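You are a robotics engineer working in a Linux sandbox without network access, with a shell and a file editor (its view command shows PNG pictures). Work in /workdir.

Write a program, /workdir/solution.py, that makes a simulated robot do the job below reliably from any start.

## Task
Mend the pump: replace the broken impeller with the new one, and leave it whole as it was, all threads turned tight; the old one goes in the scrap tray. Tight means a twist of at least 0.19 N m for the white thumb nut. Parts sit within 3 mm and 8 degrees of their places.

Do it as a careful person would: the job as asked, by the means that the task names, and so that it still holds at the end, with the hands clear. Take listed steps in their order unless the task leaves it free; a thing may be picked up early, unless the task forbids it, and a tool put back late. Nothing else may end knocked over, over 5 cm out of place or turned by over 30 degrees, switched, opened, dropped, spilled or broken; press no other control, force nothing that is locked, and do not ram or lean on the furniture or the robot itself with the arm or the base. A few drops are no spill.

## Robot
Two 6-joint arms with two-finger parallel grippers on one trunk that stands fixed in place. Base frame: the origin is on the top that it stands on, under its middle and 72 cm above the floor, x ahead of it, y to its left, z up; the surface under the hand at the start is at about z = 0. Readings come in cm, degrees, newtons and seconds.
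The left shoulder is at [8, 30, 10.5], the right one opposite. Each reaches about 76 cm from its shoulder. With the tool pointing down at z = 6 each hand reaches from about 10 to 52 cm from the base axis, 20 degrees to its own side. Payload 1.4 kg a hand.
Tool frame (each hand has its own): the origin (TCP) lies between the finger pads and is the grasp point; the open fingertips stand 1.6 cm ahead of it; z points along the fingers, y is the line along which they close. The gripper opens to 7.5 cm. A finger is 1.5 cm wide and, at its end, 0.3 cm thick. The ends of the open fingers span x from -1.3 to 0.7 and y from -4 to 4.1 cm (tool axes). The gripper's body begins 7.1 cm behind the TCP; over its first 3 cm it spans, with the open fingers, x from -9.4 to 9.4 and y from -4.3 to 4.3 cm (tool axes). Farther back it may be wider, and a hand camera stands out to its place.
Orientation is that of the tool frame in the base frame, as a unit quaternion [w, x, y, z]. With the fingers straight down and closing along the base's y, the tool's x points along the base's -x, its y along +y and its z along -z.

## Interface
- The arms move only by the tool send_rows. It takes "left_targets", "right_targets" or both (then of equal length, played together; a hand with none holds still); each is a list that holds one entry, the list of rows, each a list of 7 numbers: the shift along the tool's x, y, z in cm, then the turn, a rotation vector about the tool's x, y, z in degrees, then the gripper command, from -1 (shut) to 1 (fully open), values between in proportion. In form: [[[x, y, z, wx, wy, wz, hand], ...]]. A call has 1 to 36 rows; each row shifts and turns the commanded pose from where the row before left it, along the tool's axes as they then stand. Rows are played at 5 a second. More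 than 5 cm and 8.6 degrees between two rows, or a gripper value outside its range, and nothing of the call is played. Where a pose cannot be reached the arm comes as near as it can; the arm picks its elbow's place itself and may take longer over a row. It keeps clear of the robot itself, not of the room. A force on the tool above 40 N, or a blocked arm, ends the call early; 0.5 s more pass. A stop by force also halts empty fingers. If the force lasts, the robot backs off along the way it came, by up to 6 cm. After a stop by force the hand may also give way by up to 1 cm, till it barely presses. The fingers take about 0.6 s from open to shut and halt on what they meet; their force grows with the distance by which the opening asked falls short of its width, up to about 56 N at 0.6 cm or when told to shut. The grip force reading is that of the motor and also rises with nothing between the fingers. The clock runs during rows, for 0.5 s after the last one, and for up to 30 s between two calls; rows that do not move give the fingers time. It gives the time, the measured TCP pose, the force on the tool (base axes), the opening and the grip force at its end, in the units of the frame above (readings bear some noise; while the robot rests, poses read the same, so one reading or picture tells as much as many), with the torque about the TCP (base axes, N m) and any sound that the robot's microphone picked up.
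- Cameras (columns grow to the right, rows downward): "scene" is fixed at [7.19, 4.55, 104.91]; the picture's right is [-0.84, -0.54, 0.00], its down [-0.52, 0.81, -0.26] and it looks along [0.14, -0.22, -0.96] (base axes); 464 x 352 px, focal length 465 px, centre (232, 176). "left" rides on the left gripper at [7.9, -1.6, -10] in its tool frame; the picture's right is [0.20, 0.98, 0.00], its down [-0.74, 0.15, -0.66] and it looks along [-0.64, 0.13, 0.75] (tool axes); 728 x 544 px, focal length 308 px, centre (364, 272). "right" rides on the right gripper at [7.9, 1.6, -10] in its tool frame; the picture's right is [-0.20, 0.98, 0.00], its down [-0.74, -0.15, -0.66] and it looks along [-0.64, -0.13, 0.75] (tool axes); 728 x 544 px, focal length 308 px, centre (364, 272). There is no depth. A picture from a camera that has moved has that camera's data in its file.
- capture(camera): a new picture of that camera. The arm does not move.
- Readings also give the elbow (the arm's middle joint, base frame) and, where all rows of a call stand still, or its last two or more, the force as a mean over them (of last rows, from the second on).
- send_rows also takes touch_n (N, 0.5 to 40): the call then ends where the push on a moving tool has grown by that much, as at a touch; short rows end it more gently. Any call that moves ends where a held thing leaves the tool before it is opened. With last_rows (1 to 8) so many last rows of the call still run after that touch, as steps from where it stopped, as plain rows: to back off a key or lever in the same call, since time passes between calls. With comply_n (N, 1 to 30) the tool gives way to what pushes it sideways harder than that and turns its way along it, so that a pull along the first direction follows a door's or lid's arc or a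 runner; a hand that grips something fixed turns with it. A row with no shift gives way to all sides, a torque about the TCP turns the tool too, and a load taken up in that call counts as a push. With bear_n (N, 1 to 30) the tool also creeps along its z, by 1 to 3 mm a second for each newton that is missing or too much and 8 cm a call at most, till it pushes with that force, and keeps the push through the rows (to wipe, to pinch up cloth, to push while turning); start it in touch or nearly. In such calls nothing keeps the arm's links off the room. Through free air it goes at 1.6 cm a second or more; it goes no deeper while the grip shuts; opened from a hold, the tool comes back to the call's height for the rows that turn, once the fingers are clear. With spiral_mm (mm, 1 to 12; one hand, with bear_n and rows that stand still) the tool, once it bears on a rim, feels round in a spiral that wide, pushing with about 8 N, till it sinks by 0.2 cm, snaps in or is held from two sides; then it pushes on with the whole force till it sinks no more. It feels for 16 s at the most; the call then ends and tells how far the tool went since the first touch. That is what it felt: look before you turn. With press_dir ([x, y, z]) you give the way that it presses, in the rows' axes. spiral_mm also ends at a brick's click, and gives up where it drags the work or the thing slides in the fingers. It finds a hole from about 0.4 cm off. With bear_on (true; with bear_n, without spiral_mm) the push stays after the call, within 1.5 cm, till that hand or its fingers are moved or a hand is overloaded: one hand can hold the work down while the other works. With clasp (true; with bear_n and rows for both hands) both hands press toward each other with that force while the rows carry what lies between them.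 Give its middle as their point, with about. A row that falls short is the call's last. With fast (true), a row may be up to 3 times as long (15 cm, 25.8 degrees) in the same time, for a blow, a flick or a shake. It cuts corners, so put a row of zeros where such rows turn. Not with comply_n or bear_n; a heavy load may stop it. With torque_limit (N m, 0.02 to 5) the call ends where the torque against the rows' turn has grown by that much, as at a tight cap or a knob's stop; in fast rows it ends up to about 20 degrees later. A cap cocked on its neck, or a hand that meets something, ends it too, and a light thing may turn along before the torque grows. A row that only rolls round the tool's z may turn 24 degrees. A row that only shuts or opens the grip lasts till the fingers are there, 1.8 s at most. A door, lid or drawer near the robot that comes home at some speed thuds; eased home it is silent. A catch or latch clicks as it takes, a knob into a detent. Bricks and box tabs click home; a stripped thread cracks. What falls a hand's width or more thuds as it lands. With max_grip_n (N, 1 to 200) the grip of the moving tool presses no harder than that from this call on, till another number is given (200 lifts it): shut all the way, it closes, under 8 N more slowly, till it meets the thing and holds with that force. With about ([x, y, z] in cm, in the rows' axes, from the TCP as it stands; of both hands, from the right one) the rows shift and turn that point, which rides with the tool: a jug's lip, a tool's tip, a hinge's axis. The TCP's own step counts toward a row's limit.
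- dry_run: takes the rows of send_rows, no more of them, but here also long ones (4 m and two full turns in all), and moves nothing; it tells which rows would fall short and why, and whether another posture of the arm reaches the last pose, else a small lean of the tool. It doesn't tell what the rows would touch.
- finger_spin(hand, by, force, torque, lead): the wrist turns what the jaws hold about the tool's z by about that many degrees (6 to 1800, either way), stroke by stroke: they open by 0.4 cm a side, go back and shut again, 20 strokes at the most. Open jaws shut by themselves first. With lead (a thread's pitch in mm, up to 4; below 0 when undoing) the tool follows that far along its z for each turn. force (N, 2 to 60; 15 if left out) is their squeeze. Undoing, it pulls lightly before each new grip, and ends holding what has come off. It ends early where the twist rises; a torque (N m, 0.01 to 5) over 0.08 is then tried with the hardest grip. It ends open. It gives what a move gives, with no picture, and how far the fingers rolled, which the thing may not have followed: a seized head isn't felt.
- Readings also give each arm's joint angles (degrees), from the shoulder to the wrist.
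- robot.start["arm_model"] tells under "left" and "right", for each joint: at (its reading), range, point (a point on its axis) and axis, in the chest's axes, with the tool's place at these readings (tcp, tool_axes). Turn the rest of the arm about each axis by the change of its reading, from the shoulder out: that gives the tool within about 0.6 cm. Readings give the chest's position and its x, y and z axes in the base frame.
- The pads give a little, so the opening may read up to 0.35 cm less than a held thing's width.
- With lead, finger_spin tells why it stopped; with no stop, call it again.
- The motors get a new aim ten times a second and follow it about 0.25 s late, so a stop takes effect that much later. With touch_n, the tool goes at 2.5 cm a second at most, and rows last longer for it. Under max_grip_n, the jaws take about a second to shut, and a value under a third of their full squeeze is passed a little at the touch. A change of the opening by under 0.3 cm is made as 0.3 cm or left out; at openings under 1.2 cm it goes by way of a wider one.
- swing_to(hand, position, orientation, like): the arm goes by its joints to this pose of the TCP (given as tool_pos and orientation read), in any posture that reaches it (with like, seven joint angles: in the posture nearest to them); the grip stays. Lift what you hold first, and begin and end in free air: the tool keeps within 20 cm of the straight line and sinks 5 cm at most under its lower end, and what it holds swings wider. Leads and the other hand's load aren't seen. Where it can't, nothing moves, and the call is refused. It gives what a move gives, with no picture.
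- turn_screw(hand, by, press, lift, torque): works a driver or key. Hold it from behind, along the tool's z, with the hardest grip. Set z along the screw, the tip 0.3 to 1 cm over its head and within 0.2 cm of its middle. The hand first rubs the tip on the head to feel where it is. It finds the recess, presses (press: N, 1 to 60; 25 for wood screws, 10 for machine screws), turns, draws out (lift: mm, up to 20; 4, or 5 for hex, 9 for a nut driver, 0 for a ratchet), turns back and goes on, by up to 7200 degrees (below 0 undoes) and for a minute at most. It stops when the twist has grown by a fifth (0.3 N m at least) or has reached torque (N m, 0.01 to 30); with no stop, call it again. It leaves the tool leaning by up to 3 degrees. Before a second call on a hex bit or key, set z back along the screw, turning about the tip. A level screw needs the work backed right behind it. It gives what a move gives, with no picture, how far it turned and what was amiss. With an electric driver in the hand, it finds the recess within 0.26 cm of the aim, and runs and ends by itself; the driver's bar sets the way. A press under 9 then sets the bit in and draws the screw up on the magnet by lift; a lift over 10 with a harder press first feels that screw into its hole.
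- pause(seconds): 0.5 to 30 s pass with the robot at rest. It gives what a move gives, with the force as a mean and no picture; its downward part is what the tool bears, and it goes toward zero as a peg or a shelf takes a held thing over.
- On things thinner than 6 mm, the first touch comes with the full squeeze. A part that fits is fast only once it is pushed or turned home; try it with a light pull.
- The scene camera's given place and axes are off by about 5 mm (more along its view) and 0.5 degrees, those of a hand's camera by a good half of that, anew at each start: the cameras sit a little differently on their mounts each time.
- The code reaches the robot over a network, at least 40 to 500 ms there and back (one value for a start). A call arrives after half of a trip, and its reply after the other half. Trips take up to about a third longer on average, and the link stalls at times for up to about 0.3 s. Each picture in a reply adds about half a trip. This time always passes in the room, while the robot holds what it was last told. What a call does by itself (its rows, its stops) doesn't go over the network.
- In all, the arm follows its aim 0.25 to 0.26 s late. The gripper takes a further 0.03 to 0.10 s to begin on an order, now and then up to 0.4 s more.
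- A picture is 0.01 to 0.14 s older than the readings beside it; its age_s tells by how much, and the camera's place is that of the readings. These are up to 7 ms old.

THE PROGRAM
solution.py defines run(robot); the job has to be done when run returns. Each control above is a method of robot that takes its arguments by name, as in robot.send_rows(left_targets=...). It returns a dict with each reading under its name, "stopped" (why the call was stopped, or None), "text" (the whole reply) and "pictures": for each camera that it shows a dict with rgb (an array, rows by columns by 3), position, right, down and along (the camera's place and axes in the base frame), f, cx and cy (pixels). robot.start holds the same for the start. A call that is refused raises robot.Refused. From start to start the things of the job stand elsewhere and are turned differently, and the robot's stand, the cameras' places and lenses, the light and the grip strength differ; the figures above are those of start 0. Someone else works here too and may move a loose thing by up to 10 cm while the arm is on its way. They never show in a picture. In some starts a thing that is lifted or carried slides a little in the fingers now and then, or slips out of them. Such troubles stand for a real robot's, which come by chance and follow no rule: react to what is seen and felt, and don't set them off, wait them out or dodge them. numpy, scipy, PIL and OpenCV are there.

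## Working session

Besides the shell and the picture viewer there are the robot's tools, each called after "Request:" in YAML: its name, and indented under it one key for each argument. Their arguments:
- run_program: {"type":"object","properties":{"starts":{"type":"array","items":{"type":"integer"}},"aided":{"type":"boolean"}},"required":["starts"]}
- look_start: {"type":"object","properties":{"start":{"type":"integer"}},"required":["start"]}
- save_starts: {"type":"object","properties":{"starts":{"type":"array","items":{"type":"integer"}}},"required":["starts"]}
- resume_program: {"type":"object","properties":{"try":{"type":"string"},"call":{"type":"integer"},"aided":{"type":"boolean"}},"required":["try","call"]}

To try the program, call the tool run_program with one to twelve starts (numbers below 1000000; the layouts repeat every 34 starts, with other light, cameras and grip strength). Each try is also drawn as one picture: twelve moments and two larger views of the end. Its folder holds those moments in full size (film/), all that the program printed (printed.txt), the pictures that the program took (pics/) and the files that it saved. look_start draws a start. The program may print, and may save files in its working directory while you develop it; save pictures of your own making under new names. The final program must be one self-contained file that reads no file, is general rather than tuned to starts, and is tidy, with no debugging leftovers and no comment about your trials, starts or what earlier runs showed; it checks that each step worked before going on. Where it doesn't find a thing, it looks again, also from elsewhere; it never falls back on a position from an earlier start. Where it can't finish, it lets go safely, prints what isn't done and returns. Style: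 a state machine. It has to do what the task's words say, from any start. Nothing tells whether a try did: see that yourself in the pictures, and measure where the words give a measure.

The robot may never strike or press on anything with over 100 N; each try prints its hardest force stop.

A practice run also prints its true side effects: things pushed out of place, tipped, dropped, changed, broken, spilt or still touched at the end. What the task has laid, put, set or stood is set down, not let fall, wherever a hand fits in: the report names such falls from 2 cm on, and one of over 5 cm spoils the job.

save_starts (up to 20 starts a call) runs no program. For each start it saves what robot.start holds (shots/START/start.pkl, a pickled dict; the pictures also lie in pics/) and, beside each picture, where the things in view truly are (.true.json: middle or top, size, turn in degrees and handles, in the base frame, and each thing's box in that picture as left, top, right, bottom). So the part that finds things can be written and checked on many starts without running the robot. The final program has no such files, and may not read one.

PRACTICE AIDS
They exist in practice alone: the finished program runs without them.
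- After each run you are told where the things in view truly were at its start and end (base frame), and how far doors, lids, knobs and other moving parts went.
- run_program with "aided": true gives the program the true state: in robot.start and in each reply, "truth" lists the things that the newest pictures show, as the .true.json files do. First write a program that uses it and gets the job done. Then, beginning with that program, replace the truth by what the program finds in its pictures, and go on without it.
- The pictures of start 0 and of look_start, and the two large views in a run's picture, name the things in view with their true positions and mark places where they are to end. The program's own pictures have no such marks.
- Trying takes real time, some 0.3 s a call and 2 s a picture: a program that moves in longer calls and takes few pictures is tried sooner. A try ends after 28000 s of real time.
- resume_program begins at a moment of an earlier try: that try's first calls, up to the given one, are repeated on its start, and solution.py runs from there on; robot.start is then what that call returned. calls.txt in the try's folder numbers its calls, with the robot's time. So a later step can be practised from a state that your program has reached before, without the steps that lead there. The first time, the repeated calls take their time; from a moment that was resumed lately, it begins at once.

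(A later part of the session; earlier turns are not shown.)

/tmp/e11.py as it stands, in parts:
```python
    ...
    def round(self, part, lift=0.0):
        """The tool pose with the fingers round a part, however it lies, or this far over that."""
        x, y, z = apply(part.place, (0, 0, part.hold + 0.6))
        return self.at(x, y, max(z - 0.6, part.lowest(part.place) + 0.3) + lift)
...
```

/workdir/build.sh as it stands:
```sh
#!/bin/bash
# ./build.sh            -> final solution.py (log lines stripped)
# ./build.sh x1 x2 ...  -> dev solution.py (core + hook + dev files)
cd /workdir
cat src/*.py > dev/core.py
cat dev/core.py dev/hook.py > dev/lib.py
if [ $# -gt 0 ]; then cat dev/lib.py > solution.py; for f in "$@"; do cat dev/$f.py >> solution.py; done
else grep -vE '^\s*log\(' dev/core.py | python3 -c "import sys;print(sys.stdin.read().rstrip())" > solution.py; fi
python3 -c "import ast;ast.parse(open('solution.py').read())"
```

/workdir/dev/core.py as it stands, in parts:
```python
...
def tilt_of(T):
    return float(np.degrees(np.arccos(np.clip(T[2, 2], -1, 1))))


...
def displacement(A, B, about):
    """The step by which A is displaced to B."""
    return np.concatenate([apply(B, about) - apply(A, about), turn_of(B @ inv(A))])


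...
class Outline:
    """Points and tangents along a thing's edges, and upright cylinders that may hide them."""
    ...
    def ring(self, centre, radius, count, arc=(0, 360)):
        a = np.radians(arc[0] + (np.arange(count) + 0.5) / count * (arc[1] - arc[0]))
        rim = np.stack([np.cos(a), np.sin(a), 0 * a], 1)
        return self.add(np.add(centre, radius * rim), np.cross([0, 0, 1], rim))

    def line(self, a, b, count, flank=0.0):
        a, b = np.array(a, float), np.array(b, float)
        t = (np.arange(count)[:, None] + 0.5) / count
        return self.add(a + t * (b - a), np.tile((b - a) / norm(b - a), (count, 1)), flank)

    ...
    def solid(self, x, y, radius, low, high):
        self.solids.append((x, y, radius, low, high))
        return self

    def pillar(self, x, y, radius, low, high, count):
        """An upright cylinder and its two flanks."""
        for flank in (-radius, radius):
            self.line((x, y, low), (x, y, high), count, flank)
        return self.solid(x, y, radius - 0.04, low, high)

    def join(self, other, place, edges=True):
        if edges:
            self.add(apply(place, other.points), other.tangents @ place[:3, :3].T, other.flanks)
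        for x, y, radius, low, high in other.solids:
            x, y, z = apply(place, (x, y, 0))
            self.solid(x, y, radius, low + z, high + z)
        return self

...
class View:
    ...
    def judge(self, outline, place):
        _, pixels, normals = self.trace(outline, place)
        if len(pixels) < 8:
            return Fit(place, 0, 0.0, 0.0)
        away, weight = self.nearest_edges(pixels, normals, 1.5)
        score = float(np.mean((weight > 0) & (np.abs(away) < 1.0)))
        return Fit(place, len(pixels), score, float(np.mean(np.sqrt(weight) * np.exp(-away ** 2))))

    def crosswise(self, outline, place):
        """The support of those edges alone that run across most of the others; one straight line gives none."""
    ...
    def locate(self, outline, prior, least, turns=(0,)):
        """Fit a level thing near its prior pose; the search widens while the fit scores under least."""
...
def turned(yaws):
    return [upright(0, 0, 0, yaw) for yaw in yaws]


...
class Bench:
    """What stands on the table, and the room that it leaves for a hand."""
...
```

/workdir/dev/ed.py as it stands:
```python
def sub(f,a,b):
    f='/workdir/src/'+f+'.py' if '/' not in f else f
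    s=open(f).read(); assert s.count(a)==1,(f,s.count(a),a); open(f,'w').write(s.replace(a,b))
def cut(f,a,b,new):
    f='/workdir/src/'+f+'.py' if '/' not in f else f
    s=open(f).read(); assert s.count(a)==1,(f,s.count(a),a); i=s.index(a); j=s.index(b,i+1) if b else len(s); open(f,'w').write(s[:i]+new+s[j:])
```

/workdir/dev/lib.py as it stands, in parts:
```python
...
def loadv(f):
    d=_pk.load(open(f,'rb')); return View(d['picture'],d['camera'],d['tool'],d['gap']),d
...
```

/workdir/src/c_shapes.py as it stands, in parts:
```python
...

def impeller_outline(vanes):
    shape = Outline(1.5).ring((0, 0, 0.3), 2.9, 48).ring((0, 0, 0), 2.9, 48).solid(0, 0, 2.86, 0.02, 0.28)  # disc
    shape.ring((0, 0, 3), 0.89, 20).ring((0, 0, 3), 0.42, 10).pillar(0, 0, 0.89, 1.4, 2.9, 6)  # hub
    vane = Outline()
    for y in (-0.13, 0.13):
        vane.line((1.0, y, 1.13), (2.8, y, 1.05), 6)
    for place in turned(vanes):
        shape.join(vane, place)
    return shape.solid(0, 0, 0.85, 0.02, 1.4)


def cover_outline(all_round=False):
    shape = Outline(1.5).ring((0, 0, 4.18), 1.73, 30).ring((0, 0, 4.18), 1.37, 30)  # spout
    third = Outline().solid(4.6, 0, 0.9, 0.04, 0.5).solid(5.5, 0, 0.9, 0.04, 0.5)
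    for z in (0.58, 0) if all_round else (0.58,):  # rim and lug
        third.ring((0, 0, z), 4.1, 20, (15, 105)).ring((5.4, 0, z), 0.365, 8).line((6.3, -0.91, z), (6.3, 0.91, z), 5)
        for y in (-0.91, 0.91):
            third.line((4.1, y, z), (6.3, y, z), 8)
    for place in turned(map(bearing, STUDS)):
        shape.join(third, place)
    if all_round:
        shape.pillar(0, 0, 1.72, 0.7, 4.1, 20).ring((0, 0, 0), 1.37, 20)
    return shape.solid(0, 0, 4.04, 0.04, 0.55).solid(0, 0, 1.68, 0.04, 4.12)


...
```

```bash
cd /workdir; python3 - <<'E'
import sys; sys.path.insert(0,'dev')
from ed import *
cut('c_shapes','def impeller_outline','def cover_outline','''def impeller_outline(vanes):
    shape = Outline(1.5).ring((0, 0, 0.25), 2.9, 48).ring((0, 0, 0), 2.9, 48).solid(0, 0, 2.86, 0.02, 0.23)  # disc
    shape.ring((0, 0, 3), 0.85, 20).ring((0, 0, 3), 0.42, 10).pillar(0, 0, 0.85, 1.4, 2.9, 6)  # hub
    vane = Outline()
    for y in (-0.13, 0.13):
        vane.line((1.0, y, 1.17), (2.8, y, 1.05), 6)
    for place in turned(vanes):
        shape.join(vane, place)
    return shape.solid(0, 0, 0.81, 0.02, 1.4)


''')
E
./build.sh xa; cat > dev/t84.py <<'E'
from t82 import *
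def old(vanes):
    shape = Outline(1.5).ring((0, 0, 0.3), 2.9, 60).solid(0, 0, 0.85, 0, 1.4)
    shape.ring((0, 0, 3), 0.89, 20).ring((0, 0, 3), 0.42, 10).pillar(0, 0, 0.89, 1.4, 2.9, 6)
    vane = Outline()
    for y in (-0.13, 0.13): vane.line((1.0, y, 1.13), (2.8, y, 1.05), 6)
    for place in turned(vanes): shape.join(vane, place)
    return shape
B=Bench()
for tag,p,o in (('new_impeller',B.new,old(range(30,360,60))),('old_impeller',B.old,old(()))):
    R=[]
    for f in sorted(glob.glob(f'runs/03[34]*/v*_{tag}.pkl')):
        v,D=loadv(f); P=D['P']
        if P is None: continue
        a=v.judge(o,P); b=v.locate(p.outline,P,0.68)
        R.append((a.score,b.score,b.count/len(p.outline.points),v.crosswise(p.outline,b.place),*displacement(P,b.place,p.outline.middle)))
        if b.score<0.6 or tilt_of(P)>20: print(f[5:],round(tilt_of(P)),np.array(R[-1]))
    R=np.array(R); print(tag,len(R),'mean',R.mean(0),'min',R.min(0),'sd',R.std(0))
E
python3 dev/t84.py; python3 dev/t82.py new 'runs/034*' | cut -c1-110;  python3 dev/t82.py cap 'runs/034*' | cut -c1-110; python3 dev/t82.py cover 'runs/034*' | cut -c1-110
```

```text
new_impeller 113 mean [ 0.76  0.74  0.8   0.57  0.    0.01  0.01  0.08 -0.17  0.08] min [ 0.6   0.61  0.75  0.46 -0.15 -0.07 -0.1  -0.7  -0.95 -1.27] sd [0.05 0.04 0.02 0.04 0.03 0.04 0.05 0.38 0.26 1.16]
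033_start450/v192_old_impeller.pkl 130 [ 0.78  0.78  0.67  0.45 -0.09  0.23 -0.16 -0.29 -0.07 -0.01]
033_start450/v200_old_impeller.pkl 131 [ 0.71  0.84  0.67  0.44 -0.06  0.16 -0.28 -0.18 -0.06 -0.09]
033_start450/v211_old_impeller.pkl 125 [ 0.67  0.74  0.67  0.45 -0.22 -0.11 -0.13  0.01  0.04 -0.35]
033_start450/v214_old_impeller.pkl 125 [ 0.75  0.79  0.68  0.55 -0.27 -0.16 -0.01  0.11 -0.23  0.43]
033_start450/v222_old_impeller.pkl 126 [ 0.8   0.75  0.64  0.46  0.04  0.23 -0.2  -0.12  0.27 -0.31]
033_start450/v225_old_impeller.pkl 125 [ 0.72  0.66  0.7   0.43  0.04 -0.   -0.1  -0.38  0.58  0.03]
033_start450/v233_old_impeller.pkl 126 [ 0.7   0.8   0.62  0.54 -0.14  0.2  -0.14  0.05  0.05  0.17]
033_start450/v236_old_impeller.pkl 126 [ 0.6   0.59  0.71  0.42  0.13 -0.24 -0.16  0.55  0.34  0.15]
old_impeller 39 mean [ 0.77  0.77  0.76  0.61  0.03  0.02 -0.03 -0.23  0.14  0.01] min [ 0.6   0.59  0.62  0.42 -0.27 -0.24 -0.28 -0.86 -0.99 -0.35] sd [0.07 0.06 0.05 0.09 0.11 0.1  0.11 0.28 0.4  0.11]
034_start1022 mean [ 0.23  0.03 -1.65] range [0.04 0.05 0.05] score 0.69 sup 0.52 gain -0.00 tilt [ 0.2 -0.5] 
034_start1024 mean [ 0.04 -0.02 -1.71] range [0.06 0.03 0.07] score 0.73 sup 0.56 gain 0.00 tilt [-0.4  0.5] o
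034_start1029 mean [ 0.28  0.02 -1.16] range [0.01 0.01 0.01] score 0.64 sup 0.52 gain 0.01 tilt [ 0.4 -0.1] o
034_start1032 mean [ 0.13  0.03 -1.79] range [0.09 0.01 0.09] score 0.70 sup 0.54 gain 0.00 tilt [-0.2 -0.2] o
034_start1036 mean [ 0.11  0.06 -1.64] range [0.02 0.   0.01] score 0.76 sup 0.61 gain 0.02 tilt [0.6 0.2] old
034_start1039 mean [ 0.16  0.02 -1.74] range [0.03 0.01 0.02] score 0.75 sup 0.59 gain 0.00 tilt [ 0.1 -0.1] o
034_start1042 mean [ 0.06  0.02 -1.74] range [0.09 0.03 0.09] score 0.69 sup 0.51 gain 0.00 tilt [-0.6 -0.3] o
034_start1045 mean [-0.02 -0.   -1.84] range [0.02 0.   0.01] score 0.83 sup 0.65 gain 0.01 tilt [ 0.3 -0.2] o
034_start1047 mean [-0.07  0.04 -1.69] range [0.04 0.01 0.02] score 0.64 sup 0.50 gain -0.00 tilt [ 0.3 -0.1] 
034_start1050 mean [ 0.13 -0.01 -1.7 ] range [0.04 0.01 0.04] score 0.70 sup 0.51 gain 0.02 tilt [-0.4 -0.9] o
034_start1052 mean [ 0.22  0.01 -1.19] range [0.02 0.   0.01] score 0.72 sup 0.57 gain -0.00 tilt [ 0.1 -0.1] 
034_start1053 mean [-0.26 -0.   -1.88] range [0.06 0.02 0.05] score 0.65 sup 0.51 gain 0.01 tilt [ 0.1 -0.7] o
034_start1022 mean [-0.11 -0.   -0.05] range [0.27 0.08 0.17] score 0.63 sup 0.47 gain 0.04 tilt [-0.6 -1. ] o
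034_start1024 mean [ 0.59  0.01 -0.67] range [0.17 0.07 0.12] score 0.69 sup 0.58 gain 0.02 tilt [-1.6  0.2] o
034_start1029 mean [ 0.32  0.04 -0.43] range [0.06 0.03 0.04] score 0.76 sup 0.65 gain 0.03 tilt [-1.2 -0.7] o
034_start1032 mean [ 0.31  0.   -0.62] range [0.23 0.05 0.17] score 0.60 sup 0.51 gain 0.05 tilt [-0.5  0.6] o
034_start1036 mean [ 0.06  0.06 -0.51] range [0.14 0.02 0.1 ] score 0.79 sup 0.69 gain 0.04 tilt [-1.   0.1] o
034_start1039 mean [ 0.29 -0.   -0.73] range [0.08 0.04 0.06] score 0.76 sup 0.64 gain 0.03 tilt [-1.   0.2] o
034_start1042 mean [ 0.05  0.03 -0.2 ] range [0.04 0.01 0.03] score 0.69 sup 0.59 gain 0.02 tilt [ 0.1 -0.3] o
034_start1045 mean [ 0.38 -0.   -0.5 ] range [0.12 0.01 0.08] score 0.80 sup 0.70 gain 0.00 tilt [-0.4 -0.4] o
034_start1047 mean [-0.04  0.05 -0.39] range [0.21 0.02 0.14] score 0.69 sup 0.56 gain 0.05 tilt [-2.8 -0.4] o
034_start1050 mean [ 0.3  -0.03 -0.59] range [0.04 0.02 0.03] score 0.77 sup 0.65 gain 0.03 tilt [0.6 0.8] old
034_start1052 mean [ 0.2   0.02 -0.45] range [0.16 0.01 0.11] score 0.71 sup 0.61 gain 0.05 tilt [-1.5  0.6] o
034_start1053 mean [-0.21  0.01 -0.37] range [0.07 0.05 0.05] score 0.57 sup 0.48 gain 0.08 tilt [-3.   2.2] o
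034_start1022 mean [ 0.12  0.06 -1.34] range [0.02 0.03 0.03] score 0.75 sup 0.56 gain 0.01 tilt [ 0.4 -0.2] o
034_start1024 mean [ 0.05 -0.03 -1.45] range [0.01 0.01 0.02] score 0.82 sup 0.62 gain 0.01 tilt [-0.2 -0. ] o
034_start1029 mean [ 0.15  0.02 -0.82] range [0.01 0.01 0.02] score 0.82 sup 0.64 gain 0.02 tilt [-0.5  0. ] o
034_start1032 mean [ 0.04 -0.01 -1.43] range [0.03 0.01 0.04] score 0.78 sup 0.60 gain 0.00 tilt [-0.2 -0.2] o
034_start1036 mean [ 0.05  0.08 -1.39] range [0.01 0.   0.25] score 0.87 sup 0.73 gain 0.00 tilt [ 0.  -0.1] o
034_start1039 mean [-0.1  -0.   -1.35] range [0.01 0.   0.01] score 0.81 sup 0.66 gain 0.00 tilt [-0.2  0.2] o
034_start1042 mean [ 0.05 -0.02 -1.07] range [0.01 0.01 0.02] score 0.80 sup 0.61 gain 0.01 tilt [-0.8  0.2] o
034_start1045 mean [-0.04 -0.05 -1.45] range [0.01 0.   0.  ] score 0.85 sup 0.67 gain 0.01 tilt [-0.2 -0. ] o
034_start1047 mean [ 0.03 -0.01 -1.15] range [0.01 0.02 0.01] score 0.81 sup 0.63 gain 0.01 tilt [-0.3 -0. ] o
034_start1050 mean [ 0.04 -0.06 -1.08] range [0.03 0.01 0.03] score 0.76 sup 0.58 gain 0.00 tilt [-0.1 -0. ] o
034_start1052 mean [ 0.06 -0.01 -1.12] range [0.   0.01 0.  ] score 0.88 sup 0.71 gain -0.00 tilt [-0.  -0.1] 
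034_start1053 mean [ 0.08  0.01 -1.33] range [0.01 0.03 0.32] score 0.76 sup 0.61 gain 0.05 tilt [-0.4 -0.6] o
```

```bash
cd /workdir && cat build.sh && wc -l src/*.py && ls runs | tail -30
```

```text
#!/bin/bash
# ./build.sh            -> final solution.py (log lines stripped)
# ./build.sh x1 x2 ...  -> dev solution.py (core + hook + dev files)
cd /workdir
cat src/*.py > dev/core.py
cat dev/core.py dev/hook.py > dev/lib.py
if [ $# -gt 0 ]; then cat dev/lib.py > solution.py; for f in "$@"; do cat dev/$f.py >> solution.py; done
else grep -vE '^\s*log\(' dev/core.py | python3 -c "import sys;print(sys.stdin.read().rstrip())" > solution.py; fi
python3 -c "import ast;ast.parse(open('solution.py').read())"
   118 src/a_geometry.py
   356 src/b_vision.py
   101 src/c_shapes.py
   247 src/d_arm.py
   301 src/e_bench.py
   270 src/f1_mover.py
   300 src/f2_handler.py
   439 src/f3_fitter.py
   258 src/g_job.py
  2390 total
032_start471
032_start473
032_start475
033_start415
033_start443
033_start450
033_start455
033_start459
033_start462
033_start467
033_start469
033_start470
033_start471
033_start473
033_start475
034_start1022
034_start1024
034_start1029
034_start1032
034_start1036
034_start1039
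034_start1042
034_start1045
034_start1047
034_start1050
034_start1052
034_start1053
035_start1029
035_start1042
036_start1029
```

```bash
cd /workdir && ./build.sh xa && cat dev/mock.py | head -150
```

```text
"""Offline control-flow check: perfect arm, perfect vision, crude contacts. usage: mock.py layouts..."""
import sys,os,io,time,traceback,contextlib
from t16 import *
import lib
lib.KEEP[0]=False; lib.checkpoint=lambda *a,**k:None
_log=[]; ROUTES=[]
def mlog(tag,x=None,*a):
    if isinstance(x,Exception) and not isinstance(x,Trouble): traceback.print_exc()
    if tag=='route': ROUTES.append((x[0],x[1])+((np.round(x[2]).tolist(),) if x[1] else ()))
    _log.append((tag,x.state.__name__ if type(x).__name__=='Job' else ''))
lib.log=mlog
class Mock:
    Refused=type("Refused",(Exception,),{})
    def __init__(s,i,tight=True):
        s.start=mk(i).start; s.r=dict(s.start); s.t=0; s.n=0; s.tight=tight; s.held=False; s.notes=[]; s.minapart=99; s.minshelf=99
    def bind(s,job):
        s.job=job; s.W={w.arm.side:w for w in job.workers}; s.T={k:w.arm.read.copy() for k,w in s.W.items()}; s.J={k:w.arm.joints.copy() for k,w in s.W.items()}
    def capture(s,camera):
        p=dict(s.start['pictures'][camera]); s.t+=0.6; s.n+=1
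        if camera!='scene':
            C=s.T[camera]@s.W[camera].arm.given_mount; p.update(position=C[:3,3],right=C[:3,0],down=C[:3,1],along=C[:3,2])
        return dict(s.r,pictures={camera:p})
    def send_rows(s,**k):
        side='left' if 'left_targets' in k else 'right'; rows=k[side+'_targets'][0]; w=s.W[side]; a=w.arm; b=s.job.bench; T=s.T[side]; s.n+=1
        assert 1<=len(rows)<=36; m=3 if k.get('fast') else 1; stop=None; r={x:v for x,v in s.r.items() if 'out of reach' not in x}; gap=r[side+'_finger_gap']
        tq=0; F=np.zeros(3)
        for row in rows:
            if norm(row[:3])>5*m or norm(row[3:6])>8.6*m: raise s.Refused('row too long')
            N=T@pose(row[:3],row[3:6]); j=a.solve(N); s.t+=0.2
            if j is None or np.minimum(j-a.limits[:,0],a.limits[:,1]-j).min()<0: r['out of reach']=1; s.notes.append(f'OOR {s.job.state.__name__} {side} {f6(N)} {j}'); break
            up=(N-T)[2,3]; P=w.load
            if P and k.get('touch_n') and up<0 and P.lowest(N@P.held)<b.floor((N@P.held)[:2,3]): stop='touch'; break
            T=N; s.J[side]=j; o=s.W['left' if side=='right' else 'right']
            if b.shelf is not None and not w.arm.chain(j)[0][2,2]>-0.6: 
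                sr=b.shelf_room(a.body(j))
                if sr<s.minshelf: s.minshelf=sr; s.where=[f.name for f in traceback.extract_stack()[-7:-3]]+[f6(T),int(np.argmin(np.linalg.norm(np.maximum(b.shelf-a.body(j)[:,:3],0),axis=1)-a.body(j)[:,3]))]
            s.minapart=min(s.minapart,apart(a.body(j),o.arm.body(s.J[o.arm.side])))
            want=(row[6]+1)*3.75
            near=[p for p in b.parts if p is P or (p.fitted or p.place is not None) and norm(apply(b.pump@p.seat if p.fitted else p.place,(0,0,p.hold))-(T@inv(LEANING))[:3,3])<1.2] if b.pump is not None else []
            gap=max([want]+[p.width for p in near])
            for nut in b.nuts:
                if nut in near and nut.fitted and gap<2.5:
                    nut._u=getattr(nut,'_u',0)-row[5]*(-1)*(-1) if False else getattr(nut,'_u',0)+turn_of(T@inv(T@inv(pose(row[:3],row[3:6]))))[2]
                    tq=0.07+0.0135*max(-nut._u,0)
                    if k.get('torque_limit') and tq>k['torque_limit']: stop='torque'; nut._u=0
            if stop: break
        if k.get('bear_n'):
            if w.load:
                P=w.load; h=(T@P.held)[2,3]-P.seat[2,3]-b.pump[2,3]-(0.6 if P in b.nuts else 0); T=shifted(T,(0,0,-h)); P._u=2160-120
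            s.J[side]=a.solve(T)
        s.T[side]=T
        if k.get('bear_n'): s.T[side]=shifted(T,(0,0,-k['bear_n']/26))
        if w.load is b.cap and s.tight:
            lift=(T@b.cap.held)[2,3]-9.5
            if s.held and lift*26>24: s.tight=False
            else: F[2]=-min(26*lift,19.5+s.held*9); T=shifted(T,(0,0,F[2]/26))
        if w.folded and b.pump is not None:
            tip=apply(T,(0,0,1.6)); depth=RIM-tip[2] if norm(tip[:2]-b.pump[:2,3])<9 else 0
            if depth>0: F[2]=3.5*depth; T=shifted(T,(0,0,depth))
            s.held=F[2]>10
        r['heard']='snap' if k.get('bear_n',0)>20 else ''
        r[side+'_force']=F; q=Rotation.from_matrix(T[:3,:3]).as_quat(); ja=np.zeros(7); ja[list(a.JOINTS)]=s.J[side]; s.t+=0.8
        r.update({side+'_tool_pos':T[:3,3],side+'_orientation':[q[3],*q[:3]],side+'_joint angles':ja,side+'_finger_gap':gap,side+'_wrist_torque':[0,0,tq],'stopped':stop,'clock':s.t,'text':''})
        s.r=r; return r
good=lambda place:Fit(place,100,.9,.9)
View.find=lambda s,o,prior,*a,**k:good(prior)
View.locate=lambda s,o,prior,*a,**k:good(prior)
Bench.is_part=lambda *a:True
def comes_off(s):
    n=min(s.bench.nuts,key=lambda n:norm(s.stud(n)-s.grip[:3,3])); return getattr(n,'_u',0)>=2160
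Fitter.comes_off=comes_off
def play(i,**k):
    R=Mock(i,**k); J=Job(R); R.bind(J); v,T=shot(i); b=J.bench
    def fp(view): b.pump=T['drain pump body']; return True
    def fl(view): b.leaflet=T['pump leaflet']@upright(0,0,0,90)@upright(-9.65,0,0); return True
    def ft(tray,n):
        def f(view): tray.place=upright(*T[n][:2,3],0,yaw_of(T[n])); return R.n>1 or i%2 or tray is b.spares
        return f
    b.find_pump,b.find_leaflet,b.scrap.find,b.spares.find=fp,fl,ft(b.scrap,'scrap tray'),ft(b.spares,'blue spares tray')
    out=io.StringIO(); t=time.time()
    try:
        with contextlib.redirect_stdout(out): J.run()
    except Exception: traceback.print_exc()
    print(i,f'sim {R.t:.0f}s calls {R.n} cpu {time.time()-t:.0f}s apart {R.minapart:.1f} shelf {R.minshelf:.1f}',out.getvalue().replace('\n',' | ')[:400],R.notes[:2],R.where if R.minshelf<2.3 else "",[r[0] for r in ROUTES],[r for r in ROUTES if r[1]][:3],flush=True); ROUTES.clear()
if __name__=='__main__':
    for i in map(int,sys.argv[1:]): play(i)
```

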